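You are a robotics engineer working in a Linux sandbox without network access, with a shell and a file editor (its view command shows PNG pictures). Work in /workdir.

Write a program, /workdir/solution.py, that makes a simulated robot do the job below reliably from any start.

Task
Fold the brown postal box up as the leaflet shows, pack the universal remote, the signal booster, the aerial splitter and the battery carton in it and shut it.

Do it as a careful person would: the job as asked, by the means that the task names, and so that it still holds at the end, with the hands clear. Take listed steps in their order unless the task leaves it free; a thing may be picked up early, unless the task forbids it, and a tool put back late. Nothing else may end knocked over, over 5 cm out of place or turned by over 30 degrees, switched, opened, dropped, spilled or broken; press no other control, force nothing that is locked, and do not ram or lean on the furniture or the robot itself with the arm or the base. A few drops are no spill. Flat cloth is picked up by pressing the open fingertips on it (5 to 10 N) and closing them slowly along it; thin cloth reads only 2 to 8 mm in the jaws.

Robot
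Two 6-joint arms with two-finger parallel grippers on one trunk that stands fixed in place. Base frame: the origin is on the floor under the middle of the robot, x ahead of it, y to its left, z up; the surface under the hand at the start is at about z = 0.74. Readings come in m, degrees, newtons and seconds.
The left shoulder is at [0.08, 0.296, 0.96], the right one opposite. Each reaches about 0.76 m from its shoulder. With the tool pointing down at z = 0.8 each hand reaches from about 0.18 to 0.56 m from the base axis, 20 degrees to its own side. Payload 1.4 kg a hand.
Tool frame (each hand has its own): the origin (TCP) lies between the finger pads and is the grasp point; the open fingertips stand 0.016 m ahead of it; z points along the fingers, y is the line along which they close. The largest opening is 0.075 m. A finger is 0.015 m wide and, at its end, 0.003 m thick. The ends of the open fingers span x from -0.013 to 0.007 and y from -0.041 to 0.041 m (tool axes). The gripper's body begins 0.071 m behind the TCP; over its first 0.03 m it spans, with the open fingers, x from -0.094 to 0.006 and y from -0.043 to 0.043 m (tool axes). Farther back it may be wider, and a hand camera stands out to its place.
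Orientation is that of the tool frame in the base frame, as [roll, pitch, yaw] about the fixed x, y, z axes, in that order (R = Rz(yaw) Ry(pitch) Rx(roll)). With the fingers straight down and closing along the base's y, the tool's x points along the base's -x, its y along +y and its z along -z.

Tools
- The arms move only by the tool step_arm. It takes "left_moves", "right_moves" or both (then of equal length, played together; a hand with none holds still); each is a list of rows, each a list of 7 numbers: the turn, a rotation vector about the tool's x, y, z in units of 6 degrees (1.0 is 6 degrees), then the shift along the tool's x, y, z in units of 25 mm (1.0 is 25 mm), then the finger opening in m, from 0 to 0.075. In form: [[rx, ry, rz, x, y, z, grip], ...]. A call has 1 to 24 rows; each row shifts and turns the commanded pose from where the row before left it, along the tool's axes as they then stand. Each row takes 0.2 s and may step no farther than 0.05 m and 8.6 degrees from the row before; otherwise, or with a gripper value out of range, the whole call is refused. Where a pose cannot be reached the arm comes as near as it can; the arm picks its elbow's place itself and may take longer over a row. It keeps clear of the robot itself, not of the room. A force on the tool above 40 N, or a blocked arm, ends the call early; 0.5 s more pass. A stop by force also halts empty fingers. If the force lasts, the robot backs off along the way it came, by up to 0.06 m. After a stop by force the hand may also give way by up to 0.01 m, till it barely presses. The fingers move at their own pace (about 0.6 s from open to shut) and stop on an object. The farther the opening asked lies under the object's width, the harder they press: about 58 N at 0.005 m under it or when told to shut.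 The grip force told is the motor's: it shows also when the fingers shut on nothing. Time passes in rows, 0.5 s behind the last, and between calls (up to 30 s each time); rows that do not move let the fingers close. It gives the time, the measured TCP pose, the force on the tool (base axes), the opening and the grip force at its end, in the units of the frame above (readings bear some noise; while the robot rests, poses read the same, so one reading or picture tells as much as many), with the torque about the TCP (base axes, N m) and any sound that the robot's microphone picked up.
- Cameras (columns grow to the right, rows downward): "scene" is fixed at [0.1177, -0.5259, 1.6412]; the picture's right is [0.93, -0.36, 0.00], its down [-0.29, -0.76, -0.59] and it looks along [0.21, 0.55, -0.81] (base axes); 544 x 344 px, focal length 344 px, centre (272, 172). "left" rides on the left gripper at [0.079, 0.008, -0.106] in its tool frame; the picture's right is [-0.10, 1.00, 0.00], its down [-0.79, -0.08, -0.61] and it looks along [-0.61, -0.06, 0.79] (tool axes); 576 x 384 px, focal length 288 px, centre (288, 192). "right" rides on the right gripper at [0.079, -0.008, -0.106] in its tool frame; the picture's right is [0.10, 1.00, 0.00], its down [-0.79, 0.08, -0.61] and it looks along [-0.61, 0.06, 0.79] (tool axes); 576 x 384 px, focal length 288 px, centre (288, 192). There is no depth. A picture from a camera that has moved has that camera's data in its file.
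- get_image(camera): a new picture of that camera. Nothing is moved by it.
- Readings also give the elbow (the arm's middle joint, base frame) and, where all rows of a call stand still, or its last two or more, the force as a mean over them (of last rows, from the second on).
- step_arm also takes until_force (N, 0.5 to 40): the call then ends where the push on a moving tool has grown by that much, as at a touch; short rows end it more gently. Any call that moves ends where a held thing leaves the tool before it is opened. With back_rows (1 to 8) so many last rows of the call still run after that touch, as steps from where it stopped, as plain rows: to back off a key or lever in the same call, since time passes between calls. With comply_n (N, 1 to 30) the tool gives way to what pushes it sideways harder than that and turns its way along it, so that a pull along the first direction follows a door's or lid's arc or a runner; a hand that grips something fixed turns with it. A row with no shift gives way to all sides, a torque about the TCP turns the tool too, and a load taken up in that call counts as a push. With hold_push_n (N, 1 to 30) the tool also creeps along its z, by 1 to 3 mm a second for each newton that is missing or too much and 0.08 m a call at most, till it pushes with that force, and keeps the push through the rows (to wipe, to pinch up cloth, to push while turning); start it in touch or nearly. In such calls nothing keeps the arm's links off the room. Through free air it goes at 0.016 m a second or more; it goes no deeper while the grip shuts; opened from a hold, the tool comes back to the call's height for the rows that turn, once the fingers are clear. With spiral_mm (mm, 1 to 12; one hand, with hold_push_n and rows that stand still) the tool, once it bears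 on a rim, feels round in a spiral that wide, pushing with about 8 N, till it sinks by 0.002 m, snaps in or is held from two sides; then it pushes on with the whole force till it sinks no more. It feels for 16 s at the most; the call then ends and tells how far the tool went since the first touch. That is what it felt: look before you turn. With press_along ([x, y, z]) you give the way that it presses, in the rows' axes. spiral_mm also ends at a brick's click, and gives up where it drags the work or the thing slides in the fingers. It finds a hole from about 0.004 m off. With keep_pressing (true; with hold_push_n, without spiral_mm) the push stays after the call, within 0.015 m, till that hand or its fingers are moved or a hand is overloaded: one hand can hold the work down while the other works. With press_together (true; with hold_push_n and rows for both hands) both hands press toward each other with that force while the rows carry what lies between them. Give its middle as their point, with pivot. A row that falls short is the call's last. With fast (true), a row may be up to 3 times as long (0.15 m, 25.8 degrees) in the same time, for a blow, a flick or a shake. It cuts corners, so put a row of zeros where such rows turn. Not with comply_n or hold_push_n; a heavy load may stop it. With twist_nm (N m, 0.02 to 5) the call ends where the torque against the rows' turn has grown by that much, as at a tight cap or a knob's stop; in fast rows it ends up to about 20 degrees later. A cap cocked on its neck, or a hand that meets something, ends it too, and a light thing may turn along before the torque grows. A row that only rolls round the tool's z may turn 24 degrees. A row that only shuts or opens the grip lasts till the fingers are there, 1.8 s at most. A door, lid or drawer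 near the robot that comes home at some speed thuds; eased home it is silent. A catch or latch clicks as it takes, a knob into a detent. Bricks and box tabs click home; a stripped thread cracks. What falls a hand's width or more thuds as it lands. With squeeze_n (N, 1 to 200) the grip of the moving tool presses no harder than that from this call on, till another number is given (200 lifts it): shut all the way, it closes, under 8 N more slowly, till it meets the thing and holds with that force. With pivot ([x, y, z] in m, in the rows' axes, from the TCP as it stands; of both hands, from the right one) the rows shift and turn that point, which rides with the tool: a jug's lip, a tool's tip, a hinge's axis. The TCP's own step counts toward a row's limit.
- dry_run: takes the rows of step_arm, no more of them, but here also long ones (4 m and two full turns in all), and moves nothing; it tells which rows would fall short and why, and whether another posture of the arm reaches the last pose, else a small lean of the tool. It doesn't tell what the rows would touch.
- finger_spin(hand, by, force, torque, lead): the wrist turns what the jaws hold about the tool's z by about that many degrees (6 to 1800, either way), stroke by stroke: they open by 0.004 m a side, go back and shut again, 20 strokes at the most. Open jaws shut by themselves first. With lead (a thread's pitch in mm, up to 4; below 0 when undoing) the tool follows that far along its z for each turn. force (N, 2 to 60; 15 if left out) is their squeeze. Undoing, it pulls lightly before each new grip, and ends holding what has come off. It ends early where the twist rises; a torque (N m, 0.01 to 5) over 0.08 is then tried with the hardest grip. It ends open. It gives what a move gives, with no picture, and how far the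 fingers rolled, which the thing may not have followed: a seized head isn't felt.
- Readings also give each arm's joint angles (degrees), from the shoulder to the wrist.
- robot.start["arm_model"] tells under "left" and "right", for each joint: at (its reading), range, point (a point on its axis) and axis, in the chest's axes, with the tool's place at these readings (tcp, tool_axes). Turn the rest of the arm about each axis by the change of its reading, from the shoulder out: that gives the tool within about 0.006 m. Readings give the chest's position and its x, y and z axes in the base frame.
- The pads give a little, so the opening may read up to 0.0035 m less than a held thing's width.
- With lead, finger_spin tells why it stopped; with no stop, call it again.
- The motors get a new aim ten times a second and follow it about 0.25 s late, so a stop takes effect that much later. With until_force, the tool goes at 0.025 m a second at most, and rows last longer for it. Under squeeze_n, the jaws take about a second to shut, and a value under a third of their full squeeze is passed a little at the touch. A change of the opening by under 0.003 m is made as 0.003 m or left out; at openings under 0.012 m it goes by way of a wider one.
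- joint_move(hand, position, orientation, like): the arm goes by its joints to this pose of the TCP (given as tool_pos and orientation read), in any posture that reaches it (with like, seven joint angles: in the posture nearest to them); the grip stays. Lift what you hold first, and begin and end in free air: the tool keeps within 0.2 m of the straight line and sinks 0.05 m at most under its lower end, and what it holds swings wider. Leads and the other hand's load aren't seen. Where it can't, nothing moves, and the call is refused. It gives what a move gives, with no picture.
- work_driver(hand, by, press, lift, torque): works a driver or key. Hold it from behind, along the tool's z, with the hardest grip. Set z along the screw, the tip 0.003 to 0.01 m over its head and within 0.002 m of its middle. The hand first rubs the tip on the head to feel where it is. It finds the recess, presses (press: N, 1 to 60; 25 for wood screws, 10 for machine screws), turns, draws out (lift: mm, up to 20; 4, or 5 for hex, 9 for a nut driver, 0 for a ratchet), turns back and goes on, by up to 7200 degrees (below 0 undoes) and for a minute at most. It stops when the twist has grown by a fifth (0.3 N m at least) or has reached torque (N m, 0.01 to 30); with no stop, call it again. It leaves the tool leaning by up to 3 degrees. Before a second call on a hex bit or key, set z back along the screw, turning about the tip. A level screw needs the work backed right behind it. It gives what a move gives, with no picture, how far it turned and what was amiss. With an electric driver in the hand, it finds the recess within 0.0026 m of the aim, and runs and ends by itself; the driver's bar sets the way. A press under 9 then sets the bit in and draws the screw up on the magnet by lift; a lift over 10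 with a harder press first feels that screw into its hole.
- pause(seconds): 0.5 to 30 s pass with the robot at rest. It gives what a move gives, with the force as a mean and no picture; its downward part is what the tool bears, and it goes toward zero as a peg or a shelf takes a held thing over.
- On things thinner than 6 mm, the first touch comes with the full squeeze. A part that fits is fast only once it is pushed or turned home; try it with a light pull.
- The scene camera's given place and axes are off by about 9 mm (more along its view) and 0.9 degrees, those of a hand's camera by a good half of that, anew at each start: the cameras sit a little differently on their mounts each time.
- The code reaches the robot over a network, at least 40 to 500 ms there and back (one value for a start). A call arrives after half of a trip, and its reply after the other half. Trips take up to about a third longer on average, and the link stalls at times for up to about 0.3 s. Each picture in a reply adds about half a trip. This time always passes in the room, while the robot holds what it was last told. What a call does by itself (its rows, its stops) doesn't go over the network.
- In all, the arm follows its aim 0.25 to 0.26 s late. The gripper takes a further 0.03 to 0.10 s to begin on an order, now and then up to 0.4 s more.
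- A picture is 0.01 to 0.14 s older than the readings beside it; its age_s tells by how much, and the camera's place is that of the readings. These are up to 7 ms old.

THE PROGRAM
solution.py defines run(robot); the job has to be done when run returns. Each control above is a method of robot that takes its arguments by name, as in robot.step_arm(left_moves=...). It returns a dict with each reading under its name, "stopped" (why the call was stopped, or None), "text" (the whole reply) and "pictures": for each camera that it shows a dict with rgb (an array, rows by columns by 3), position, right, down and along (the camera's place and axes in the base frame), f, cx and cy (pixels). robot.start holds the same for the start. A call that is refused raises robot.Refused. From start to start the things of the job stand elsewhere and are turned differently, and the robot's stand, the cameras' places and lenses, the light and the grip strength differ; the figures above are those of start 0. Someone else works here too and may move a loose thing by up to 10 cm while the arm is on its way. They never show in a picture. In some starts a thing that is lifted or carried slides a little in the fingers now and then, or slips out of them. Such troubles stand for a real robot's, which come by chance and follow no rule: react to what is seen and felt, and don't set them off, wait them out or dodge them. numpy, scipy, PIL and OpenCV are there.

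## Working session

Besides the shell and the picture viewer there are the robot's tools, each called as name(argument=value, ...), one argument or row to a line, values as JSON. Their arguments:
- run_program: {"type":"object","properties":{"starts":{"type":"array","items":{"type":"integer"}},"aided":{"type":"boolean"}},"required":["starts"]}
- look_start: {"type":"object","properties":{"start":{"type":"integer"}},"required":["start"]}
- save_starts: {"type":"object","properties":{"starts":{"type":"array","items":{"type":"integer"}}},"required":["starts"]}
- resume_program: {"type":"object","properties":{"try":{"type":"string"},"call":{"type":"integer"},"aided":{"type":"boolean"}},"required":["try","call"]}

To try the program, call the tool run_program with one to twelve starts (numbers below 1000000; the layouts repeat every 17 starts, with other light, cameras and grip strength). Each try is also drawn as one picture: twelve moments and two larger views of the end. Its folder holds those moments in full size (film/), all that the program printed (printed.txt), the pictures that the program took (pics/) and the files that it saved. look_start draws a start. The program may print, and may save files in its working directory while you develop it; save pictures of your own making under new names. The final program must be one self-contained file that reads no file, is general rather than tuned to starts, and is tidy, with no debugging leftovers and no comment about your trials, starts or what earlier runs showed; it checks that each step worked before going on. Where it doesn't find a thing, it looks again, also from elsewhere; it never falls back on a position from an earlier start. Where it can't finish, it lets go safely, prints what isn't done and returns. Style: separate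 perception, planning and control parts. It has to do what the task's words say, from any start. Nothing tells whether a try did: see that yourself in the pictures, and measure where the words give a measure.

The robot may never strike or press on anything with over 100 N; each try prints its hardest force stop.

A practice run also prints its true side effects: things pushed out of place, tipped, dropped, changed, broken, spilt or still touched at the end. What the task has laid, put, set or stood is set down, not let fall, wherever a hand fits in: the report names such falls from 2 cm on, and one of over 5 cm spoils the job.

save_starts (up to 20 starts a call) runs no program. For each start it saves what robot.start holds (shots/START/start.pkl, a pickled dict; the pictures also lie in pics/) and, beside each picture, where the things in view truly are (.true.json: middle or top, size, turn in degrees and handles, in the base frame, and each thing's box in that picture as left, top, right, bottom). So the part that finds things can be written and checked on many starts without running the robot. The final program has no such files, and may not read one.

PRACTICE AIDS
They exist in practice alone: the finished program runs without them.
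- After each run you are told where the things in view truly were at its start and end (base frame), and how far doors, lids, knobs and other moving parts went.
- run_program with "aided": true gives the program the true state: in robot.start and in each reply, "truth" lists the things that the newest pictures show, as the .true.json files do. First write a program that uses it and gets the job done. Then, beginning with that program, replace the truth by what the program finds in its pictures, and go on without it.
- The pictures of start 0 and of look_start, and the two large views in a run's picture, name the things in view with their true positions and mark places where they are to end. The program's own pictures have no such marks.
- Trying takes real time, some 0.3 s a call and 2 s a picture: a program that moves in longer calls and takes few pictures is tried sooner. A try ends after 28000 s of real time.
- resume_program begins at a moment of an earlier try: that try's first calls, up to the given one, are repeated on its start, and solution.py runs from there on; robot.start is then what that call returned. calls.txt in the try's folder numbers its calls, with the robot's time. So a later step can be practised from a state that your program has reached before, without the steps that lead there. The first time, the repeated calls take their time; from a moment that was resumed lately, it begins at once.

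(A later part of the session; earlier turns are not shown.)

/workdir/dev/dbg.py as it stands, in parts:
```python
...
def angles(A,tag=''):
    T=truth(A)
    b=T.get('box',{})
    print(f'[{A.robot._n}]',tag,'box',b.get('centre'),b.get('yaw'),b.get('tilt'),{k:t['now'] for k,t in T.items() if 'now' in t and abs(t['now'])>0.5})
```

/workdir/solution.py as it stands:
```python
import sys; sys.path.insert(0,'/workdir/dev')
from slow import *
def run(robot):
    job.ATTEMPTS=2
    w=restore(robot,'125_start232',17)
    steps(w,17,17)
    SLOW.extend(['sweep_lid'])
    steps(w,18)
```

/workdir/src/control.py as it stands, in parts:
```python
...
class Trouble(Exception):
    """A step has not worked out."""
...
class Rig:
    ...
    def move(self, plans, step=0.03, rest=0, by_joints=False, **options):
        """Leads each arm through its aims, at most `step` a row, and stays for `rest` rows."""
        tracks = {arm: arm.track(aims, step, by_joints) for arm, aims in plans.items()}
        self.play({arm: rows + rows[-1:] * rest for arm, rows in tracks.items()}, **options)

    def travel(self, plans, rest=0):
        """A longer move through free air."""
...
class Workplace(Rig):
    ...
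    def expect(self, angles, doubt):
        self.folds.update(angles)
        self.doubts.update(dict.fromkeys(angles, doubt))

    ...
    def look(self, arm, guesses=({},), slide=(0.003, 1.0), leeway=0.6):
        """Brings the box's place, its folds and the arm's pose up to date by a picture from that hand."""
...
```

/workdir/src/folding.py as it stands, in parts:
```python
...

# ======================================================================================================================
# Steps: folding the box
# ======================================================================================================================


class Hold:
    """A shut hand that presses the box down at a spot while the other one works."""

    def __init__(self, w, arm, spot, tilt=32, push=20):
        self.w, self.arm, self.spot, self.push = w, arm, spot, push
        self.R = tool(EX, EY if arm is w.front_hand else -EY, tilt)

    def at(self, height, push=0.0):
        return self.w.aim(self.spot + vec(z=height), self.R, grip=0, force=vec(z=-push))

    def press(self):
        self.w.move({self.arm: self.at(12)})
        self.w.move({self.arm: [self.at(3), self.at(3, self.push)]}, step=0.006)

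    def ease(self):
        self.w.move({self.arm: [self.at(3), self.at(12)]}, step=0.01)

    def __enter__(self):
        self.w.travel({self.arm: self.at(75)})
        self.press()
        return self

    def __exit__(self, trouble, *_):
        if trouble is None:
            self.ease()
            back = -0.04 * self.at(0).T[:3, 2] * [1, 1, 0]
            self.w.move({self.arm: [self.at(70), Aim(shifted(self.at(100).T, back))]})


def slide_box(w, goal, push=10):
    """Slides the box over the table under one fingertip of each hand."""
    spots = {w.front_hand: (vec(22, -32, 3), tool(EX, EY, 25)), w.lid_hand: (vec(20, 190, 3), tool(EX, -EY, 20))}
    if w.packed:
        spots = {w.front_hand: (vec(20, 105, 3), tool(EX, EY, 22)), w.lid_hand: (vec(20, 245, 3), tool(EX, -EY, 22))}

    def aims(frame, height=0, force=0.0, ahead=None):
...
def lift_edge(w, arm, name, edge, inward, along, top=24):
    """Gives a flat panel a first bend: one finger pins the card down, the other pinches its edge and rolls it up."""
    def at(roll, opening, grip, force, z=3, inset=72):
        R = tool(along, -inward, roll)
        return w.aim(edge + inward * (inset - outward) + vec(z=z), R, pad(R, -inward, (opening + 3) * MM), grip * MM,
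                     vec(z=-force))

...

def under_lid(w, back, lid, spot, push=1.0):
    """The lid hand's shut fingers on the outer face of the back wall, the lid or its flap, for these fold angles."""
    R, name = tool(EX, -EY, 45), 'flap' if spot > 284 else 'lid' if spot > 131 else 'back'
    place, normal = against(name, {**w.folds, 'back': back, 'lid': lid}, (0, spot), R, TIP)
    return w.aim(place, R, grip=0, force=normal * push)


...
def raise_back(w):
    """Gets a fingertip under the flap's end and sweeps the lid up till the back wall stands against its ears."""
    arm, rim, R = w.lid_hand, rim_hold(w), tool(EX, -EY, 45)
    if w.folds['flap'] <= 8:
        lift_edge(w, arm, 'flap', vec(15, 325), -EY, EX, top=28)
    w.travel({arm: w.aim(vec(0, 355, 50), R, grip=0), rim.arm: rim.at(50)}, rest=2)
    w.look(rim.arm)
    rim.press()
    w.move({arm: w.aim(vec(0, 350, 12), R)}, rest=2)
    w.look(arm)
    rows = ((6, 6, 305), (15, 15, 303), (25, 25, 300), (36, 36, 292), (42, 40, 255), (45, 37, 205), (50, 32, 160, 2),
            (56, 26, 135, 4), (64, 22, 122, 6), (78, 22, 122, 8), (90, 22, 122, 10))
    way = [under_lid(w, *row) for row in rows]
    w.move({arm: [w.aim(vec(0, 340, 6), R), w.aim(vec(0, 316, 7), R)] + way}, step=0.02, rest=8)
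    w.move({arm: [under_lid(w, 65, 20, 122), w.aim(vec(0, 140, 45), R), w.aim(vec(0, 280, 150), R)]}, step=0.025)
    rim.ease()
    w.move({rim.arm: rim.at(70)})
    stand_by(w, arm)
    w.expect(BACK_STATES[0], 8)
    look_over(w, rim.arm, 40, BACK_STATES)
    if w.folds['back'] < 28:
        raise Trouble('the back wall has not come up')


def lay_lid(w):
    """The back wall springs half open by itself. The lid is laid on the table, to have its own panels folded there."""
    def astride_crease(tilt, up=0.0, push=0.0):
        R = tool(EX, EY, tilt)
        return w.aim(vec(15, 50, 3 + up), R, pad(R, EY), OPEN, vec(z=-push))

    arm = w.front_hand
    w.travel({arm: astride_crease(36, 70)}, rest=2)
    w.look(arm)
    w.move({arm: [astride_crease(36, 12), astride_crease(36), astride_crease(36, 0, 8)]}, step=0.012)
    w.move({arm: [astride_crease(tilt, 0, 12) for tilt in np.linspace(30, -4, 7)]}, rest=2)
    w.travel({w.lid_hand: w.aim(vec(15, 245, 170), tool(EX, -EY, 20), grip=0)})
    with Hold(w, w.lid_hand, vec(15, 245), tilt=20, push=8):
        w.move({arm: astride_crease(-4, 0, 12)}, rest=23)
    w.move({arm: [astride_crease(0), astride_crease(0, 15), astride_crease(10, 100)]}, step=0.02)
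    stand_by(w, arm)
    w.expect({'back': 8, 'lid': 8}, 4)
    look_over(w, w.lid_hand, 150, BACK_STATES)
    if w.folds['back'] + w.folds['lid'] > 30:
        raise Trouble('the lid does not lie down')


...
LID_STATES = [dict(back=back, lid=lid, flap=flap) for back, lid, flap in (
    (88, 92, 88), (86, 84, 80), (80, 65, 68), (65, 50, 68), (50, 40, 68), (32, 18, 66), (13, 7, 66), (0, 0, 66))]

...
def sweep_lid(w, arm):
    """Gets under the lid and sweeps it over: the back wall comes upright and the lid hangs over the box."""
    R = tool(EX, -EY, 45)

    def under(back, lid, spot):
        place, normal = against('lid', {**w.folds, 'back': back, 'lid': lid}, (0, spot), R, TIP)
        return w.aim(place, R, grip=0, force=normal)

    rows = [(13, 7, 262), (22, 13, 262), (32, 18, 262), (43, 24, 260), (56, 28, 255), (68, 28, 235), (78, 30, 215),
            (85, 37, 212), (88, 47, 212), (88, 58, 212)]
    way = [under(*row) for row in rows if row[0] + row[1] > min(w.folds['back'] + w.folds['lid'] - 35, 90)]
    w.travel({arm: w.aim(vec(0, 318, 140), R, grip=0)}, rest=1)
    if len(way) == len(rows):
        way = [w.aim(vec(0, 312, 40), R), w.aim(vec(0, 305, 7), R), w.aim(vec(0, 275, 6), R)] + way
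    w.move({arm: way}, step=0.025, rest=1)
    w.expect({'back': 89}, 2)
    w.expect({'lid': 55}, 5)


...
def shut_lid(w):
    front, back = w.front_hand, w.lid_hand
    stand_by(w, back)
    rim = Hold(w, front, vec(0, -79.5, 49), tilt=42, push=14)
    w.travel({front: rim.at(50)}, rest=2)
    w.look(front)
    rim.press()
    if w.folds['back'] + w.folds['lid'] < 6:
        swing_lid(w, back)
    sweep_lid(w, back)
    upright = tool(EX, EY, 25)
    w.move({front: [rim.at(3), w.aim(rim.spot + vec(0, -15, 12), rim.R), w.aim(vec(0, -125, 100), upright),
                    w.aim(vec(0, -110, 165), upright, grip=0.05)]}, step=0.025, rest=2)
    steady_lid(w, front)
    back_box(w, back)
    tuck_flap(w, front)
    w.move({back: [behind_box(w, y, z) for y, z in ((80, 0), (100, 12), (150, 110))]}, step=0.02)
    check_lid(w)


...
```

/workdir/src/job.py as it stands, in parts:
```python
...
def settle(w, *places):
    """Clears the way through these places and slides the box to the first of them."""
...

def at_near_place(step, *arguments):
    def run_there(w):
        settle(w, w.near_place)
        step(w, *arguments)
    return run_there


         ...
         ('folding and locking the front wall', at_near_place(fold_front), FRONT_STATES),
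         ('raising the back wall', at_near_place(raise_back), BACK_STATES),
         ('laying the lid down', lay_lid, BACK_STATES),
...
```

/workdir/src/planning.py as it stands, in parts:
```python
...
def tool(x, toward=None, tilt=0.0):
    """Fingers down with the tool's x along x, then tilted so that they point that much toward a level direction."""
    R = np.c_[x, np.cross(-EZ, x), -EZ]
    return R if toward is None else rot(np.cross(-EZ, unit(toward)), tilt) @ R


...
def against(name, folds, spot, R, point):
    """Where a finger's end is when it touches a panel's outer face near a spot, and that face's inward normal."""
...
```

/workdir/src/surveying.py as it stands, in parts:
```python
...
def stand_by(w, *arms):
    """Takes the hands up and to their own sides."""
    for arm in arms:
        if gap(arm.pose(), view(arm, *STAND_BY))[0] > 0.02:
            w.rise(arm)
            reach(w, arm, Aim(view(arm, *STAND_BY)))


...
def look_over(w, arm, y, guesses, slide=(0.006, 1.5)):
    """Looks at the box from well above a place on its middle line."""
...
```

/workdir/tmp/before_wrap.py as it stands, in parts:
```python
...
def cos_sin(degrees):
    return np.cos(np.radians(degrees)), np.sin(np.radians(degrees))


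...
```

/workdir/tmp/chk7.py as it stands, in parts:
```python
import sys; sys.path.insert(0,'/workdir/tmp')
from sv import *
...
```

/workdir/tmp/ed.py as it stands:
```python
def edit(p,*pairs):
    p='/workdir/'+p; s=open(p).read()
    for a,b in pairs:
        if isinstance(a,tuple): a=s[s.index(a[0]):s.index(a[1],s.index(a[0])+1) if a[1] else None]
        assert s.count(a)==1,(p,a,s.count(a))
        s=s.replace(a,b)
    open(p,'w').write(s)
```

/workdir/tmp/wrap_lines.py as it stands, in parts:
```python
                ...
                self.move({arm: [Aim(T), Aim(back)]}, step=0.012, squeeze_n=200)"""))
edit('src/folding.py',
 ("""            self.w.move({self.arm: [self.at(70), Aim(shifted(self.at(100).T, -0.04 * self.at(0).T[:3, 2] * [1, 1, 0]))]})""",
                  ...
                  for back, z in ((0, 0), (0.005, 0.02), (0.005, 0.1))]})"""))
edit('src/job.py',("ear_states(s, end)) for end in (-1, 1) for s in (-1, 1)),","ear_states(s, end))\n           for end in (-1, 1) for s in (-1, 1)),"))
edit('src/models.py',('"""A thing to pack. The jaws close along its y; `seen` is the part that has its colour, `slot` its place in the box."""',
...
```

```bash
cd /workdir && tmp/lg 126_start232 | cut -c1-260
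```

```text
 [528] t773 locate/rise 1 r p[432.4 12. 116.2] F[ 5. 3. -1.] o74.4 
 [529] t777 locate/reach 15 r p[ 485.3 -391.4 131. ] F[-5. 2. -0.] o74.4 
 [530] SIGHT r aerial splitter q24.9 ov0.93 sh1.00 moved [-0.7 -3.9] err [-3.2 -2.2]
 [531] t779 pick_up/reach 5 r p[ 509.1 -395. 112. ] F[-4. 1. 0.] o74.4 
 [532] t780 pack/pick_up 5 r p[ 512. -396.4 67.2] F[ 1. -0. 0.] o74.4 
 [533] SIGHT r aerial splitter q18.8 ov0.82 sh1.00 moved [-0.7 -1.6] err [-3.9 -3.8]
 [534] t783 pick_up/take_hold 8 r p[ 511.4 -396.2 22.5] F[-0. -0. 1.] o74.4 
 [535] t785 pick_up/take_hold 4 r p[ 512.1 -396.7 21.3] F[-0. 0. 2.] o47.6 G24 
 [536] t786 pack/pick_up 2 r p[ 512.4 -396.6 31.9] F[-0. 0. -3.] o47.6 G24 
 [537] t791 put_in_box/carry 22 r p[321.8 20.1 91.8] F[0. 0. 1.] o47.6 G24 
 [538] LOOK r sup 230 ag 3 shift [-0.6 -0.1 0.1] dbox [-2.5 -1.3] boxerr [-2.9 -3. ] -0.5 | true back=4 wing+=93 lid=6 
 [539] t795 put_in_box/lay_down 12 r p[332. 22. 24.6] F[-1. 1. 8.] o47.6 G24 
 [540] t796 lay_down/let_go 4 r p[332. 22.6 22.9] F[-3. -3. 3.] o53.6 
 [541] t797 lay_down/let_go 1 r p[332. 22.6 22.9] F[-3. -3. 3.] o53.6 
 [542] t799 put_in_box/lay_down 6 r p[334.9 23.9 79.2] F[ 1. 1. -2.] o53.6 
 [543] t800 put_in_box/lay_down 4 r p[333.6 23.5 121.5] F[-1. -0. -1.] o74.4 
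 [544] SIGHT r aerial splitter q32.6 ov0.96 sh1.00 moved [0.2 1.6] err [4.5 2.1]
== [544] t800 17 packing the aerial splitter: box(397,32,-91) back=4 wing-=98 lid=6 wing+=93 flap=66 mote[ -5.4 -33.1 12. ]/-1 rton[21.5 27.4 11. ]/0 ster[-36.5 29.4 14. 
 [547] t806 shut_lid 9 l p[406.5 123.3 111.4] F[-3. -0. 2.] o0.0 
 [548] LOOK l sup 175 ag 1 shift [0.7 0.2 2.3] dbox [1.9 2.2] boxerr [-0.9 -0.7] 0.2 | true flap=66 back=4 wing+=93 
 [549] t808 shut_lid/press 2 l p[402. 119.2 73.8] F[-1. 1. 2.] o0.0 
 [550] t810 shut_lid/press 7 l p[402.7 123.3 56.2] F[-3. 2. 12.] o0.0 
 [551] t812 shut_lid/sweep_lid 7 r p[ 402. -298.4 148.8] F[-4. 2. -0.] o0.0 
 [552] t813 shut_lid/sweep_lid 5 r p[ 399.5 -292. 52.3] F[-1. -2. 2.] o0.0 
 TRUE sweep_lid 0 flap=66 lid=6 wing-=98 wing+=93
 [555] t815 shut_lid/sweep_lid 2 r p[ 399.5 -284.6 18.4] F[-0. -2. 2.] o0.0 
 TRUE sweep_lid 1 flap=66 lid=6 wing-=98 wing+=93
 [558] t816 shut_lid/sweep_lid 2 r p[ 396.7 -255.5 13.7] F[ 2. -3. -2.] o0.0 
 TRUE sweep_lid 2 flap=66 lid=6 wing-=98 wing+=93 back=4
 [560] t817 shut_lid/sweep_lid 2 r p[ 403.7 -238.5 47.1] F[ 4. -2. -2.] o0.0 
 TRUE sweep_lid 3 flap=66 lid=11 wing-=98 wing+=93 back=9
 [562] t818 shut_lid/sweep_lid 3 r p[ 402.7 -218.8 94.4] F[ 3. -2. -2.] o0.0 
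 TRUE sweep_lid 4 flap=66 lid=15 wing-=98 wing+=93 back=20
 [564] t819 shut_lid/sweep_lid 2 r p[ 402.2 -188.8 133.7] F[-1. -1. -2.] o0.0 
 TRUE sweep_lid 5 flap=66 lid=20 wing-=98 wing+=93 back=30
 [566] t821 shut_lid/sweep_lid 3 r p[ 397.8 -148.2 163.1] F[ 1. -1. -2.] o0.0 
 TRUE sweep_lid 6 flap=66 lid=26 wing+=93 wing-=98 back=41
 [568] t822 shut_lid/sweep_lid 2 r p[ 395.8 -100.1 180.1] F[ 2. -1. -1.] o0.0 
 TRUE sweep_lid 7 flap=66 lid=32 wing+=93 wing-=98 back=53
 [570] t823 shut_lid/sweep_lid 2 r p[396.7 -67. 171. ] F[ 1. -2. 2.] o0.0 
 TRUE sweep_lid 8 lid=37 flap=66 wing+=93 wing-=98 back=61
 [572] t824 shut_lid/sweep_lid 2 r p[396.6 -43.2 149.9] F[-1. -0. 2.] o0.0 
 TRUE sweep_lid 9 lid=40 flap=66 wing+=93 wing-=98 back=70
 [574] t825 shut_lid/sweep_lid 2 r p[395.9 -17.8 140. ] F[-4. -2. 1.] o0.0 
 TRUE sweep_lid 10 lid=46 flap=66 wing+=93 wing-=98 back=78
 [576] t826 shut_lid/sweep_lid 1 r p[396. -0.2 129.4] F[-4. -2. 2.] o0.0 
 TRUE sweep_lid 11 lid=50 flap=66 wing+=93 wing-=98 back=85
 [578] t827 shut_lid/sweep_lid 2 r p[396. 10.2 118.4] F[-2. -2. 2.] o0.0 
 TRUE sweep_lid 12 lid=53 flap=66 wing+=93 back=90 wing-=98
 [580] t830 shut_lid 11 l p[403.5 144.3 177.1] F[ 0. 1. -2.] o50.0 
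 [581] LOOK l sup 185 ag 0 shift [ 0.3 -0.3 1.6] dbox [1.1 0.7] boxerr [0.2 1. ] 0.1 | true lid=53 flap=66 wing+=93 back=90 wing-=98 
 [582] t834 shut_lid/steady_lid 16 l p[400.4 90.8 121. ] F[ 3. -2. 1.] o47.6 
 [583] t837 shut_lid/back_box 10 r p[398.3 -83.1 38.6] F[-1. -1. 2.] o0.0 
 [584] LOOK r sup 90 ag 0 shift [-0.1 -0.3 -0.2] dbox [-0.2 -0.8] boxerr [-0. 0.1] 0.0 | true flap=66 back=90 lid=63 wing-=98 
 [585] t840 shut_lid/back_box 12 r p[395.5 -50.7 14.3] F[ 1. -3. 26.] o0.0 
 [586] t843 shut_lid/tuck_flap 10 l p[400.1 81.6 113.9] F[-2. 3. 4.] o27.6 
 [587] t846 shut_lid/tuck_flap 11 l p[401.5 88.9 79.6] F[-2. 2. 0.] o24.8 G4 
 [588] t848 shut_lid/tuck_flap 8 l p[406.2 101.3 82.1] F[-4. 1. 2.] o56.4 
 [589] t850 shut_lid/tuck_flap 9 l p[404.1 112.5 59.6] F[-1. 0. 2.] o56.0 
 [590] t853 shut_lid/tuck_flap 8 l p[406.3 110.3 149. ] F[ 0. -0. -1.] o56.0 
 [591] t856 shut_lid 10 r p[ 400.9 -116.5 123.2] F[ 2. 0. -3.] o0.0 
 [596] t864 check_lid/look_over 13 r p[293.9 1.3 218.2] F[-4. -4. -2.] o75.2 
 [597] LOOK r sup 321 ag 2 shift [-0.3 0.3 -2.8] dbox [-2.7 -0.6] boxerr [-2.7 0.5] -0.2 | true wing+=91 lid=92 back=87 flap=88 wing-=96 
== [599] t870 18 shutting the lid: box(397,30,-91) back=87 wing-=96 lid=92 wing+=91 flap=88 mote[ -5.4 -32.1 12. ]/-1 rton[21.5 29.4 11. ]/1 ster[-36.6 31.4 14. ]/1 tter[
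```

View /workdir/runs/126_start232/film.png

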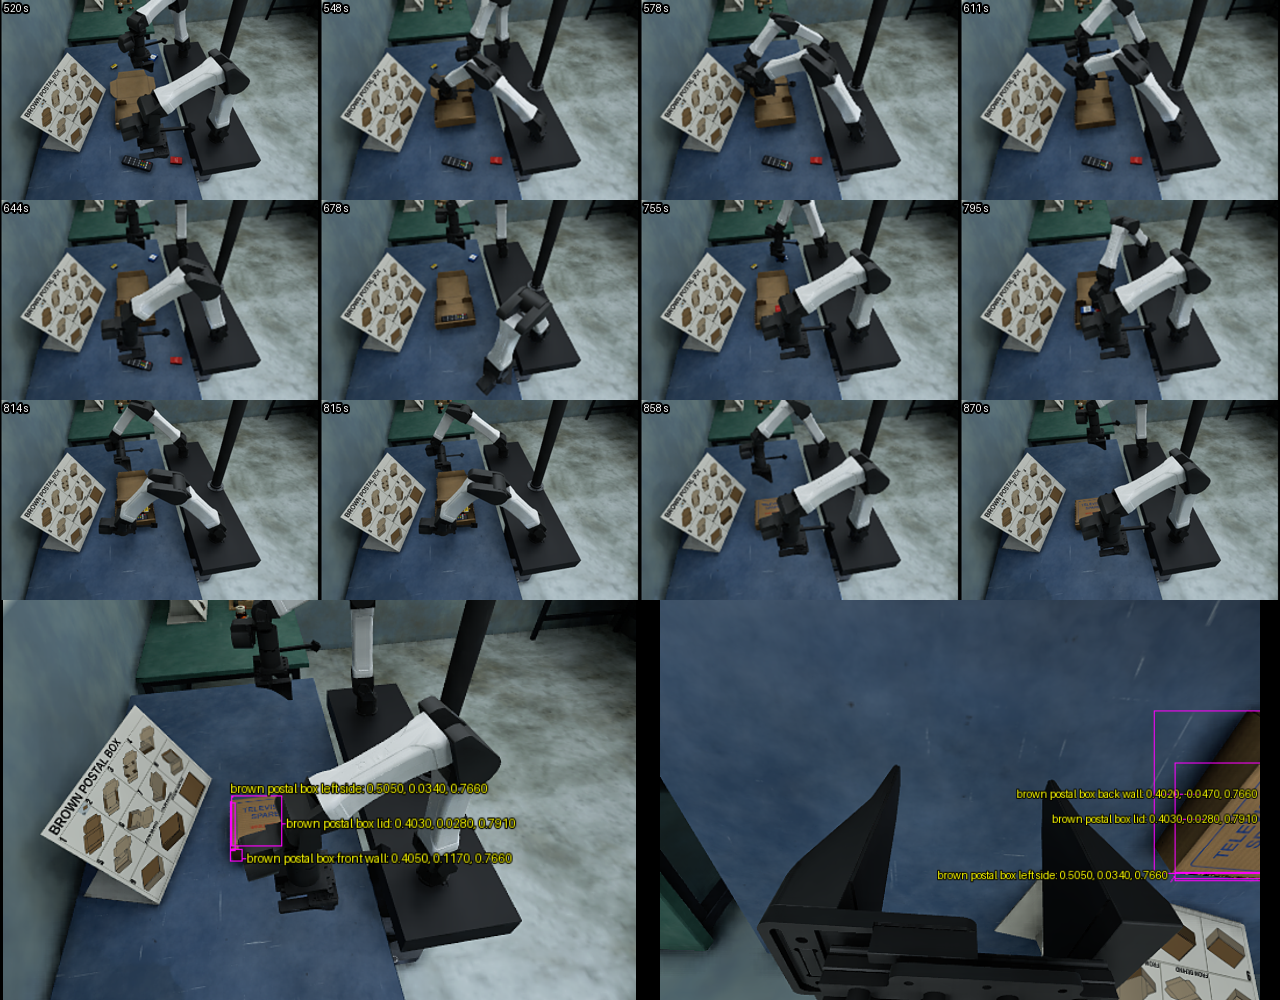

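```bash
cd /workdir && cat > tmp/e.py <<'EOF'
import sys; sys.path.insert(0,'/workdir/tmp')
from ed import edit
edit('src/folding.py',
(('def under_lid(','def lay_lid('),'''# ======================================================================================================================
# Steps: the back wall and the lid's own panels
# ======================================================================================================================

BACK_STATES = [dict(back=back, lid=lid) for back, lid in ((42, 26), (30, 28), (18, 18), (5, 6))]
SCOOP = tool(EX, -EY, 45)


def under_lid(w, back, lid, spot, push=1.0):
    """The lid hand's shut fingers on the outer face of the back wall, the lid or its flap, for these fold angles."""
    name = 'flap' if spot > 284 else 'lid' if spot > 131 else 'back'
    place, normal = against(name, {**w.folds, 'back': back, 'lid': lid}, (0, spot), SCOOP, TIP)
    return w.aim(place, SCOOP, grip=0, force=normal * push)


def hold_front_wall(w, push):
    """The front hand bears on the front wall's top, where it is out of the lid's way."""
    rim = Hold(w, w.front_hand, vec(0, -79.5, 49), tilt=42, push=push)
    w.travel({rim.arm: rim.at(50)}, rest=2)
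    w.look(rim.arm)
    rim.press()
    return rim


def back_is_raised(w):
    """Let go, a back wall that has stood upright springs back to a little under half of that."""
    return w.folds['back'] > 28


def lid_is_down(w):
    return w.folds['back'] + w.folds['lid'] < 22


def raise_back(w):
    """Gets a fingertip under the flap's end, runs it down the rising lid and pushes the back wall upright."""
    arm = w.lid_hand
    if w.folds['flap'] <= 8:
        lift_edge(w, arm, 'flap', vec(15, 325), -EY, EX, top=28)
    w.travel({arm: w.aim(vec(0, 355, 50 + 250 * cos_sin(w.folds['back'] + w.folds['lid'])[1]), SCOOP, grip=0)})
    rim = hold_front_wall(w, 20)
    w.move({arm: w.aim(vec(0, 350, 12), SCOOP)}, rest=2)
    w.look(arm)
    rows = ((6, 6, 305), (15, 15, 303), (25, 25, 300), (36, 36, 292), (42, 40, 255), (45, 37, 205), (50, 32, 160, 2),
            (56, 26, 135, 4), (64, 22, 122, 6), (78, 22, 122, 8), (90, 22, 122, 10))
    way = [w.aim(vec(0, 340, 6), SCOOP), w.aim(vec(0, 316, 7), SCOOP)] + [under_lid(w, *row) for row in rows]
    w.move({arm: way}, step=0.02, rest=8)
    w.move({arm: [under_lid(w, 65, 20, 122), w.aim(vec(0, 140, 45), SCOOP), w.aim(vec(0, 280, 150), SCOOP)]},
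           step=0.025)
    w.expect(BACK_STATES[0], 8)
    rim.ease()
    w.move({rim.arm: rim.at(70)})
    stand_by(w, arm)
    look_over(w, rim.arm, 40, BACK_STATES)
    if not back_is_raised(w):
        raise Trouble('the back wall has not come up')


'''),
("""    w.expect({'back': 8, 'lid': 8}, 4)
    look_over(w, w.lid_hand, 150, BACK_STATES)
    if w.folds['back'] + w.folds['lid'] > 30:
""","""    w.expect(BACK_STATES[-1], 4)
    look_over(w, w.lid_hand, 150, BACK_STATES)
    if not lid_is_down(w):
"""),
(('''    R = tool(EX, -EY, 45)

    def under(back''','''    rows = [(13, 7, 262)'''),''),
("way = [under(*row) for row in rows if row[0] + row[1] > min(","way = [under_lid(w, *row) for row in rows if row[0] + row[1] > min("),
("w.travel({arm: w.aim(vec(0, 318, 140), R, grip=0)}, rest=1)","w.travel({arm: w.aim(vec(0, 318, 140), SCOOP, grip=0)}, rest=1)"),
("way = [w.aim(vec(0, 312, 40), R), w.aim(vec(0, 305, 7), R), w.aim(vec(0, 275, 6), R)] + way","way = [w.aim(vec(0, y, z), SCOOP) for y, z in ((312, 40), (305, 7), (275, 6))] + way"),
('''    rim = Hold(w, front, vec(0, -79.5, 49), tilt=42, push=14)
    w.travel({front: rim.at(50)}, rest=2)
    w.look(front)
    rim.press()
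''','''    rim = hold_front_wall(w, 14)
'''),
("(32, 18, 66), (13, 7, 66), (0, 0, 66))]","(32, 22, 66), (16, 12, 66), (4, 6, 66))]"),
)
edit('src/job.py',
('''def at_near_place(''','''def back_wall(w):
    if not back_is_raised(w):
        if not lid_is_down(w):
            lay_lid(w)
        settle(w, w.near_place)
        raise_back(w)


def at_near_place('''),
("at_near_place(raise_back)","back_wall"))
EOF
python tmp/e.py && cp dev/full.py solution.py && cat solution.py; python - <<'EOF'
print({s:s%17 for s in (230,231,232,233,234,235,236,211,204,210,76,85)})
EOF
```

```text
import sys; sys.path.insert(0,'/workdir/dev')
from wrap import *
def run(robot):
    steps(fresh(robot))
{230: 9, 231: 10, 232: 11, 233: 12, 234: 13, 235: 14, 236: 15, 211: 7, 204: 0, 210: 6, 76: 8, 85: 0}
```

```bash
cd /workdir && python - <<'EOF'
import sys; sys.path.insert(0,'/workdir/tmp')
from ed import edit
edit('src/folding.py',("vec(0, 355, 50 + 250 * cos_sin(w.folds['back'] + w.folds['lid'])[1])","vec(0, 355, 50)"))
EOF
python -c "
import sys; sys.path.insert(0,'src')
from job import *"
```

```text
(no output)
```

run_program(
  starts=[230,231,211,204,233,234,235,236,76,210,223,224],
  aided=true,
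)

```text
start 230: the program ran to its end; ended at 866 s after 492 calls; force stops 0; side effects: none; picture: runs/127_start230/film.png
truly, at the start (base frame, m): brown postal box middle [0.499, 0.039, 0.741], turned 167.0 degrees; universal remote middle [0.713, 0.33, 0.749], turned 151.0 degrees; brown postal box inside top [0.499, 0.038, 0.743], turned 167.0 degrees; signal booster middle [0.583, -0.364, 0.751], turned 38.0 degrees; aerial splitter middle [0.352, -0.393, 0.748], turned 171.0 degrees; battery carton middle [0.468, 0.328, 0.748], turned -60.0 degrees; brown postal box right lid wing middle [0.337, -0.138, 0.741], turned to 0.0 degrees (shut 90.0, open 0.0); brown postal box right back ear middle [0.352, -0.034, 0.741], turned to 0.0 degrees (shut 90.0, open 0.0); brown postal box lid middle [0.451, -0.162, 0.741], turned to 0.0 degrees (shut 90.0, open 0.0); brown postal box back wall middle [0.474, -0.064, 0.741], turned to -0.0 degrees (shut 90.0, open 0.0); brown postal box lid flap middle [0.428, -0.256, 0.741], turned to 0.0 degrees (shut 90.0, open 0.0); brown postal box right side middle [0.376, 0.069, 0.741], turned to 0.0 degrees (shut 90.0, open 0.0); brown postal box left lid wing middle [0.563, -0.192, 0.741], turned to 0.0 degrees (shut 90.0, open 0.0); brown postal box left back ear middle [0.597, -0.093, 0.741], turned to 0.0 degrees (shut 90.0, open 0.0); brown postal box right front ear middle [0.401, 0.173, 0.741], turned to -0.0 degrees (shut 90.0, open 0.0); brown postal box front wall middle [0.524, 0.143, 0.741], turned to -0.0 degrees (shut 90.0, open 0.0)
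truly, at the end (base frame, m): brown postal box middle [0.383, 0.039, 0.741], turned 180.0 degrees; universal remote middle [0.387, 0.071, 0.752], turned 90.0 degrees; brown postal box inside top [0.383, 0.038, 0.743], turned 180.0 degrees; signal booster middle [0.436, 0.008, 0.754], turned 88.0 degrees; aerial splitter middle [0.325, 0.015, 0.751], turned -91.0 degrees; battery carton middle [0.364, 0.012, 0.751], turned -2.0 degrees; brown postal box wall top middle [0.384, 0.118, 0.79], turned to 91.1 degrees (shut 90.0, open 0.0); brown postal box front wall middle [0.384, 0.121, 0.766], turned to 89.4 degrees (shut 90.0, open 0.0); brown postal box lid flap middle [0.383, 0.11, 0.767], turned to 86.1 degrees (shut 90.0, open 0.0); brown postal box right side middle [0.281, 0.04, 0.766], turned to 90.1 degrees (shut 90.0, open 0.0); brown postal box back wall middle [0.382, -0.043, 0.766], turned to 87.5 degrees (shut 90.0, open 0.0); brown postal box lid middle [0.383, 0.032, 0.789], turned to 93.6 degrees (shut 90.0, open 0.0); brown postal box left side middle [0.485, 0.039, 0.766], turned to 89.4 degrees (shut 90.0, open 0.0)
truly, parts that move: brown postal box right lid wing turns from 90 (shut) to 0 (open) degrees: 0 at the start, 0 to 168.4 on the way, 97.7 at the end; brown postal box right back ear turns from 90 (shut) to 0 (open) degrees: 0 at the start, -71.8 to 163.1 on the way, 89.4 at the end; brown postal box lid turns from 90 (shut) to 0 (open) degrees: 0 at the start, 0 to 93.6 on the way, 93.6 at the end; brown postal box back wall turns from 90 (shut) to 0 (open) degrees: -0 at the start, -0 to 90.5 on the way, 87.5 at the end; brown postal box lid flap turns from 90 (shut) to 0 (open) degrees: 0 at the start, 0 to 125.3 on the way, 86.1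 at the end; brown postal box right side turns from 90 (shut) to 0 (open) degrees: 0 at the start, 0 to 158.9 on the way, 90.1 at the end; brown postal box left lid wing turns from 90 (shut) to 0 (open) degrees: 0 at the start, 0 to 172 on the way, 97.5 at the end; brown postal box left back ear turns from 90 (shut) to 0 (open) degrees: 0 at the start, -40.1 to 164.9 on the way, 89.4 at the end
OK 18 [] flap=86 wing+=98 fear+=90 lid=94 side+=90 inner=88 rim=91 bear+=89 front=89 wing-=98 back=88 bear-=89 side-=89 fear-=90

start 231: the program ran to its end; ended at 924 s after 576 calls; force stops 1, the hardest at 43 N; side effects: none; picture: runs/127_start231/film.png
truly, at the start (base frame, m): brown postal box middle [0.477, 0.044, 0.741], turned -22.0 degrees; universal remote middle [0.414, 0.37, 0.749], turned 121.0 degrees; brown postal box inside top [0.478, 0.046, 0.743], turned -22.0 degrees; signal booster middle [0.53, -0.235, 0.751], turned -69.0 degrees; aerial splitter middle [0.345, -0.188, 0.748], turned -57.0 degrees; battery carton middle [0.513, 0.482, 0.748], turned -163.0 degrees; brown postal box left front ear middle [0.32, -0.01, 0.741], turned to -0.0 degrees (shut 90.0, open 0.0); brown postal box inner wall middle [0.418, -0.106, 0.741], turned to -0.0 degrees (shut 90.0, open 0.0); brown postal box wall top middle [0.428, -0.081, 0.741], turned to -0.0 degrees (shut 90.0, open 0.0); brown postal box left back ear middle [0.398, 0.189, 0.741], turned to 0.0 degrees (shut 90.0, open 0.0); brown postal box front wall middle [0.438, -0.055, 0.741], turned to -0.0 degrees (shut 90.0, open 0.0); brown postal box left lid wing middle [0.446, 0.282, 0.741], turned to 0.0 degrees (shut 90.0, open 0.0); brown postal box left side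 middle [0.36, 0.09, 0.741], turned to 0.0 degrees (shut 90.0, open 0.0); brown postal box back wall middle [0.516, 0.143, 0.741], turned to -0.0 degrees (shut 90.0, open 0.0); brown postal box lid middle [0.553, 0.237, 0.741], turned to 0.0 degrees (shut 90.0, open 0.0); brown postal box right front ear middle [0.555, -0.102, 0.741], turned to -0.0 degrees (shut 90.0, open 0.0)
truly, at the end (base frame, m): brown postal box middle [0.428, -0.377, 0.741], turned -8.0 degrees; universal remote middle [0.402, 0.408, 0.749], turned 93.0 degrees; brown postal box inside top [0.429, -0.375, 0.743], turned -8.0 degrees; signal booster middle [0.561, -0.394, 0.751], turned -21.0 degrees; aerial splitter middle [0.295, -0.37, 0.748], turned -157.0 degrees; battery carton middle [0.513, 0.482, 0.748], turned -163.0 degrees; brown postal box left side middle [0.328, -0.363, 0.766], turned to 89.8 degrees (shut 90.0, open 0.0); brown postal box left back ear middle [0.365, -0.288, 0.766], turned to 87.1 degrees (shut 90.0, open 0.0); brown postal box wall top middle [0.418, -0.455, 0.79], turned to 92.4 degrees (shut 90.0, open 0.0); brown postal box inner wall middle [0.419, -0.451, 0.766], turned to 86.8 degrees (shut 90.0, open 0.0); brown postal box front wall middle [0.418, -0.458, 0.766], turned to 89.4 degrees (shut 90.0, open 0.0); brown postal box left lid wing middle [0.362, -0.169, 0.798], turned to 101.1 degrees (shut 90.0, open 0.0); brown postal box back wall middle [0.442, -0.272, 0.746], turned to 10.9 degrees (shut 90.0, open 0.0); brown postal box right back ear middle [0.512, -0.309, 0.766], turned to 89.3 degrees (shut 90.0, open 0.0); brown postal box lid middle [0.455, -0.178, 0.779], turned to 10.9 degrees (shut 90.0, open 0.0); brown postal box right side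 middle [0.529, -0.39, 0.766], turned to 89.6 degrees (shut 90.0, open 0.0)
truly, parts that move: brown postal box left front ear turns from 90 (shut) to 0 (open) degrees: -0 at the start, -69 to 159.3 on the way, 89.6 at the end; brown postal box inner wall turns from 90 (shut) to 0 (open) degrees: -0 at the start, -0 to 110.1 on the way, 86.8 at the end; brown postal box wall top turns from 90 (shut) to 0 (open) degrees: -0 at the start, -0 to 97.6 on the way, 92.4 at the end; brown postal box left back ear turns from 90 (shut) to 0 (open) degrees: 0 at the start, -68.9 to 162.6 on the way, 87.1 at the end; brown postal box front wall turns from 90 (shut) to 0 (open) degrees: -0 at the start, -0.1 to 90.7 on the way, 89.4 at the end; brown postal box left lid wing turns from 90 (shut) to 0 (open) degrees: 0 at the start, 0 to 172 on the way, 101.1 at the end; brown postal box left side turns from 90 (shut) to 0 (open) degrees: 0 at the start, 0 to 158 on the way, 89.8 at the end; brown postal box back wall turns from 90 (shut) to 0 (open) degrees: -0 at the start, -0 to 90.5 on the way, 10.9 at the end
FAILED 14 ['[455] packing the universal remote: the box is not where, or not as, it was last seen', '[457] freeing the hands: stopped in row 6 (left hand): the force on the tool passed its limit at', '[458] freeing the hands: the universal remote slipped out of the fingers', '[492] packing the universal remote: the left arm cannot reach [ 0.4 -0.4  0.9]', '[493] freeing the hands: the universal remote slipped out of the fingers', '[517] packing the universal remote: the left arm cannot reach [ 0.4 -0.4  0.9]', '[544] packing the universal remote: the left arm cannot reach [ 0.4 -0.4  0.9]', '[545] freeing the hands: the universal remote slipped out of the fingers', '[569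] packing the universal remote: the left arm cannot reach [ 0.4 -0.4  0.9]', '[570] freeing the hands: the universal remote slipped out of the fingers']

start 211: the program ran to its end; ended at 940 s after 565 calls; force stops 0; side effects: none; picture: runs/127_start211/film.png
truly, at the start (base frame, m): brown postal box middle [0.467, -0.047, 0.741], turned -179.0 degrees; universal remote middle [0.653, 0.247, 0.749], turned -47.0 degrees; brown postal box inside top [0.467, -0.048, 0.743], turned -179.0 degrees; signal booster middle [0.535, -0.536, 0.751], turned 4.0 degrees; aerial splitter middle [0.481, -0.442, 0.748], turned 26.0 degrees; battery carton middle [0.398, 0.268, 0.748], turned 91.0 degrees; brown postal box right lid wing middle [0.354, -0.259, 0.741], turned to 0.0 degrees (shut 90.0, open 0.0); brown postal box right back ear middle [0.342, -0.154, 0.741], turned to 0.0 degrees (shut 90.0, open 0.0); brown postal box lid middle [0.47, -0.254, 0.741], turned to 0.0 degrees (shut 90.0, open 0.0); brown postal box right front ear middle [0.339, 0.059, 0.741], turned to -0.0 degrees (shut 90.0, open 0.0); brown postal box lid flap middle [0.471, -0.35, 0.741], turned to 0.0 degrees (shut 90.0, open 0.0); brown postal box back wall middle [0.468, -0.153, 0.741], turned to -0.0 degrees (shut 90.0, open 0.0); brown postal box right side middle [0.34, -0.048, 0.741], turned to 0.0 degrees (shut 90.0, open 0.0); brown postal box front wall middle [0.465, 0.06, 0.741], turned to -0.0 degrees (shut 90.0, open 0.0); brown postal box wall top middle [0.465, 0.087, 0.741], turned to -0.0 degrees (shut 90.0, open 0.0); brown postal box left lid wing middle [0.585, -0.255, 0.741], turned to 0.0 degrees (shut 90.0, open 0.0)
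truly, at the end (base frame, m): brown postal box middle [0.395, 0.012, 0.741], turned 180.0 degrees; universal remote middle [0.397, 0.044, 0.752], turned -90.0 degrees; brown postal box inside top [0.395, 0.01, 0.743], turned 180.0 degrees; brown postal box wall top middle [0.395, 0.09, 0.79], turned to 92.2 degrees (shut 90.0, open 0.0); brown postal box front wall middle [0.395, 0.094, 0.766], turned to 89.4 degrees (shut 90.0, open 0.0); brown postal box inner wall middle [0.395, 0.087, 0.766], turned to 87.0 degrees (shut 90.0, open 0.0); brown postal box lid flap middle [0.395, 0.083, 0.764], turned to 86.5 degrees (shut 90.0, open 0.0); brown postal box back wall middle [0.395, -0.07, 0.766], turned to 88.9 degrees (shut 90.0, open 0.0); brown postal box right side middle [0.293, 0.012, 0.766], turned to 90.0 degrees (shut 90.0, open 0.0); brown postal box right lid wing middle [0.298, 0.008, 0.768], turned to 92.1 degrees (shut 90.0, open 0.0); brown postal box lid middle [0.395, 0.006, 0.787], turned to 93.4 degrees (shut 90.0, open 0.0); brown postal box left side middle [0.497, 0.012, 0.766], turned to 89.5 degrees (shut 90.0, open 0.0)
truly, parts that move: brown postal box right lid wing turns from 90 (shut) to 0 (open) degrees: 0 at the start, 0 to 166.8 on the way, 92.1 at the end; brown postal box right back ear turns from 90 (shut) to 0 (open) degrees: 0 at the start, -70.6 to 162.8 on the way, 89.5 at the end; brown postal box lid turns from 90 (shut) to 0 (open) degrees: 0 at the start, 0 to 93.4 on the way, 93.4 at the end; brown postal box right front ear turns from 90 (shut) to 0 (open) degrees: -0 at the start, -70.7 to 155.8 on the way, 89.6 at the end; brown postal box lid flap turns from 90 (shut) to 0 (open) degrees: 0 at the start, 0 to 128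 on the way, 86.5 at the end; brown postal box back wall turns from 90 (shut) to 0 (open) degrees: -0 at the start, -0 to 90.7 on the way, 88.9 at the end; brown postal box right side turns from 90 (shut) to 0 (open) degrees: 0 at the start, 0 to 158.5 on the way, 90 at the end; brown postal box front wall turns from 90 (shut) to 0 (open) degrees: -0 at the start, -0.1 to 90.7 on the way, 89.4 at the end
OK 18 ['[309] laying the lid down: the left arm cannot reach [ 0.4 -0.1  0.8]', '[467] packing the battery carton: the battery carton slipped out of the fingers'] wing+=92 bear+=90 flap=86 lid=93 back=89 fear+=90 inner=87 side+=90 rim=92 wing-=96 front=89 side-=90 fear-=90 bear-=90

start 204: the program ran to its end; ended at 998 s after 559 calls; force stops 0; side effects: none; picture: runs/127_start204/film.png
truly, at the start (base frame, m): brown postal box middle [0.321, 0.082, 0.741], turned -177.0 degrees; universal remote middle [0.434, 0.46, 0.749], turned -163.0 degrees; brown postal box inside top [0.321, 0.081, 0.743], turned -177.0 degrees; signal booster middle [0.614, -0.173, 0.751], turned -76.0 degrees; aerial splitter middle [0.363, -0.322, 0.748], turned 140.0 degrees; battery carton middle [0.243, 0.437, 0.748], turned -157.0 degrees; brown postal box inner wall middle [0.312, 0.244, 0.741], turned to -0.0 degrees (shut 90.0, open 0.0); brown postal box wall top middle [0.313, 0.216, 0.741], turned to -0.0 degrees (shut 90.0, open 0.0); brown postal box front wall middle [0.315, 0.189, 0.741], turned to -0.0 degrees (shut 90.0, open 0.0); brown postal box left front ear middle [0.441, 0.197, 0.741], turned to -0.0 degrees (shut 90.0, open 0.0); brown postal box lid flap middle [0.337, -0.221, 0.741], turned to 0.0 degrees (shut 90.0, open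 0.0); brown postal box left side middle [0.447, 0.089, 0.741], turned to 0.0 degrees (shut 90.0, open 0.0); brown postal box right lid wing middle [0.217, -0.134, 0.741], turned to 0.0 degrees (shut 90.0, open 0.0); brown postal box lid middle [0.332, -0.125, 0.741], turned to 0.0 degrees (shut 90.0, open 0.0); brown postal box back wall middle [0.327, -0.024, 0.741], turned to -0.0 degrees (shut 90.0, open 0.0); brown postal box left lid wing middle [0.448, -0.121, 0.741], turned to 0.0 degrees (shut 90.0, open 0.0)
truly, at the end (base frame, m): brown postal box middle [0.399, 0.032, 0.741], turned -177.0 degrees; universal remote middle [0.399, 0.065, 0.752], turned 93.0 degrees; brown postal box inside top [0.399, 0.031, 0.743], turned -177.0 degrees; brown postal box wall top middle [0.395, 0.111, 0.79], turned to 92.4 degrees (shut 90.0, open 0.0); brown postal box front wall middle [0.395, 0.114, 0.766], turned to 89.4 degrees (shut 90.0, open 0.0); brown postal box inner wall middle [0.395, 0.107, 0.766], turned to 86.8 degrees (shut 90.0, open 0.0); brown postal box lid flap middle [0.395, 0.103, 0.768], turned to 86.4 degrees (shut 90.0, open 0.0); brown postal box back wall middle [0.403, -0.05, 0.766], turned to 87.5 degrees (shut 90.0, open 0.0); brown postal box right side middle [0.297, 0.027, 0.766], turned to 89.5 degrees (shut 90.0, open 0.0); brown postal box lid middle [0.399, 0.025, 0.789], turned to 93.3 degrees (shut 90.0, open 0.0); brown postal box left side middle [0.5, 0.038, 0.766], turned to 89.5 degrees (shut 90.0, open 0.0)
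truly, parts that move: brown postal box inner wall turns from 90 (shut) to 0 (open) degrees: -0 at the start, -1.7 to 109.7 on the way, 86.8 at the end; brown postal box wall top turns from 90 (shut) to 0 (open) degrees: -0 at the start, -0 to 97.9 on the way, 92.4 at the end; brown postal box front wall turns from 90 (shut) to 0 (open) degrees: -0 at the start, -0.1 to 90.5 on the way, 89.4 at the end; brown postal box left front ear turns from 90 (shut) to 0 (open) degrees: -0 at the start, -47.2 to 165.3 on the way, 89.6 at the end; brown postal box lid flap turns from 90 (shut) to 0 (open) degrees: 0 at the start, 0 to 123.3 on the way, 86.4 at the end; brown postal box left side turns from 90 (shut) to 0 (open) degrees: 0 at the start, 0 to 151.5 on the way, 89.5 at the end; brown postal box right lid wing turns from 90 (shut) to 0 (open) degrees: 0 at the start, 0 to 170.7 on the way, 99.4 at the end; brown postal box lid turns from 90 (shut) to 0 (open) degrees: 0 at the start, 0 to 93.3 on the way, 93.3 at the end
OK 18 ['[435] packing the battery carton: the battery carton slipped out of the fingers'] inner=87 rim=92 flap=86 front=89 fear-=90 lid=93 wing+=99 wing-=97 side-=90 back=88 fear+=90 side+=90 bear+=90 bear-=89

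start 233: the program ran to its end; ended at 909 s after 555 calls; force stops 0; side effects: none; picture: runs/127_start233/film.png
truly, at the start (base frame, m): brown postal box middle [0.376, -0.057, 0.741], turned 168.0 degrees; universal remote middle [0.489, 0.348, 0.749], turned -30.0 degrees; brown postal box inside top [0.376, -0.059, 0.743], turned 168.0 degrees; signal booster middle [0.447, -0.497, 0.751], turned 140.0 degrees; aerial splitter middle [0.31, -0.442, 0.748], turned 18.0 degrees; battery carton middle [0.216, 0.128, 0.748], turned 5.0 degrees; brown postal box right front ear middle [0.275, 0.074, 0.741], turned to -0.0 degrees (shut 90.0, open 0.0); brown postal box lid middle [0.334, -0.26, 0.741], turned to 0.0 degrees (shut 90.0, open 0.0); brown postal box right side middle [0.253, -0.031, 0.741], turned to 0.0 degrees (shut 90.0, open 0.0); brown postal box left lid wing middle [0.447, -0.287, 0.741], turned to 0.0 degrees (shut 90.0, open 0.0); brown postal box lid flap middle [0.314, -0.354, 0.741], turned to 0.0 degrees (shut 90.0, open 0.0); brown postal box back wall middle [0.354, -0.161, 0.741], turned to -0.0 degrees (shut 90.0, open 0.0); brown postal box front wall middle [0.398, 0.047, 0.741], turned to -0.0 degrees (shut 90.0, open 0.0); brown postal box wall top middle [0.404, 0.074, 0.741], turned to -0.0 degrees (shut 90.0, open 0.0); brown postal box left back ear middle [0.478, -0.186, 0.741], turned to 0.0 degrees (shut 90.0, open 0.0); brown postal box right lid wing middle [0.22, -0.239, 0.741], turned to 0.0 degrees (shut 90.0, open 0.0)
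truly, at the end (base frame, m): brown postal box middle [0.414, 0.03, 0.741], turned 179.0 degrees; universal remote middle [0.414, 0.063, 0.752], turned -90.0 degrees; brown postal box wall top middle [0.415, 0.108, 0.79], turned to 92.5 degrees (shut 90.0, open 0.0); brown postal box front wall middle [0.415, 0.112, 0.766], turned to 89.4 degrees (shut 90.0, open 0.0); brown postal box lid flap middle [0.415, 0.1, 0.777], turned to 88.9 degrees (shut 90.0, open 0.0); brown postal box inner wall middle [0.415, 0.104, 0.766], turned to 86.6 degrees (shut 90.0, open 0.0); brown postal box back wall middle [0.413, -0.053, 0.766], turned to 87.3 degrees (shut 90.0, open 0.0); brown postal box right lid wing middle [0.32, 0.027, 0.775], turned to 99.8 degrees (shut 90.0, open 0.0); brown postal box right side middle [0.312, 0.031, 0.766], turned to 89.9 degrees (shut 90.0, open 0.0); brown postal box lid middle [0.414, 0.022, 0.794], turned to 90.2 degrees (shut 90.0, open 0.0); brown postal box left side middle [0.516, 0.029, 0.766], turned to 89.6 degrees (shut 90.0, open 0.0)
truly, parts that move: brown postal box right front ear turns from 90 (shut) to 0 (open) degrees: -0 at the start, -70.4 to 153.1 on the way, 89.6 at the end; brown postal box lid turns from 90 (shut) to 0 (open) degrees: 0 at the start, -0.1 to 90.4 on the way, 90.2 at the end; brown postal box right side turns from 90 (shut) to 0 (open) degrees: 0 at the start, 0 to 158.5 on the way, 89.9 at the end; brown postal box left lid wing turns from 90 (shut) to 0 (open) degrees: 0 at the start, 0 to 172 on the way, 96 at the end; brown postal box lid flap turns from 90 (shut) to 0 (open) degrees: 0 at the start, 0 to 129.9 on the way, 88.9 at the end; brown postal box back wall turns from 90 (shut) to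 0 (open) degrees: -0 at the start, -0 to 90.5 on the way, 87.3 at the end; brown postal box front wall turns from 90 (shut) to 0 (open) degrees: -0 at the start, -0.1 to 90.8 on the way, 89.4 at the end; brown postal box wall top turns from 90 (shut) to 0 (open) degrees: -0 at the start, -0 to 98 on the way, 92.5 at the end
OK 18 ['[307] laying the lid down: the left arm cannot reach [ 0.4 -0.1  0.8]', '[323] laying the lid down: the left arm cannot reach [ 0.4 -0.1  0.8]'] flap=89 lid=90 wing+=100 wing-=96 back=87 bear+=89 bear-=89 inner=87 fear+=90 rim=92 side+=90 front=89 side-=90 fear-=90

start 234: the program ran to its end; ended at 932 s after 518 calls; force stops 0; side effects: none; picture: runs/127_start234/film.png
truly, at the start (base frame, m): brown postal box middle [0.487, 0.007, 0.741], turned -171.0 degrees; universal remote middle [0.593, 0.29, 0.749], turned 134.0 degrees; brown postal box inside top [0.487, 0.005, 0.743], turned -171.0 degrees; signal booster middle [0.435, -0.37, 0.751], turned -108.0 degrees; aerial splitter middle [0.392, -0.464, 0.748], turned 79.0 degrees; battery carton middle [0.455, 0.29, 0.748], turned -10.0 degrees; brown postal box right lid wing middle [0.404, -0.219, 0.741], turned to 0.0 degrees (shut 90.0, open 0.0); brown postal box right back ear middle [0.378, -0.117, 0.741], turned to 0.0 degrees (shut 90.0, open 0.0); brown postal box right side middle [0.362, -0.012, 0.741], turned to 0.0 degrees (shut 90.0, open 0.0); brown postal box lid middle [0.518, -0.198, 0.741], turned to 0.0 degrees (shut 90.0, open 0.0); brown postal box back wall middle [0.503, -0.098, 0.741], turned to -0.0 degrees (shut 90.0, open 0.0); brown postal box lid flap middle [0.532, -0.294, 0.741], turned to 0.0 degrees (shut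 90.0, open 0.0); brown postal box right front ear middle [0.346, 0.094, 0.741], turned to -0.0 degrees (shut 90.0, open 0.0); brown postal box left lid wing middle [0.633, -0.184, 0.741], turned to 0.0 degrees (shut 90.0, open 0.0); brown postal box left back ear middle [0.627, -0.079, 0.741], turned to 0.0 degrees (shut 90.0, open 0.0); brown postal box front wall middle [0.471, 0.112, 0.741], turned to -0.0 degrees (shut 90.0, open 0.0)
truly, at the end (base frame, m): brown postal box middle [0.402, 0.052, 0.741], turned 178.0 degrees; universal remote middle [0.401, 0.084, 0.752], turned 88.0 degrees; brown postal box wall top middle [0.404, 0.131, 0.79], turned to 91.8 degrees (shut 90.0, open 0.0); brown postal box front wall middle [0.404, 0.134, 0.766], turned to 89.4 degrees (shut 90.0, open 0.0); brown postal box lid flap middle [0.404, 0.123, 0.773], turned to 87.8 degrees (shut 90.0, open 0.0); brown postal box inner wall middle [0.404, 0.127, 0.766], turned to 87.3 degrees (shut 90.0, open 0.0); brown postal box right side middle [0.3, 0.055, 0.766], turned to 90.1 degrees (shut 90.0, open 0.0); brown postal box lid middle [0.401, 0.045, 0.792], turned to 91.7 degrees (shut 90.0, open 0.0); brown postal box back wall middle [0.399, -0.03, 0.766], turned to 87.4 degrees (shut 90.0, open 0.0); brown postal box left side middle [0.503, 0.049, 0.766], turned to 89.4 degrees (shut 90.0, open 0.0)
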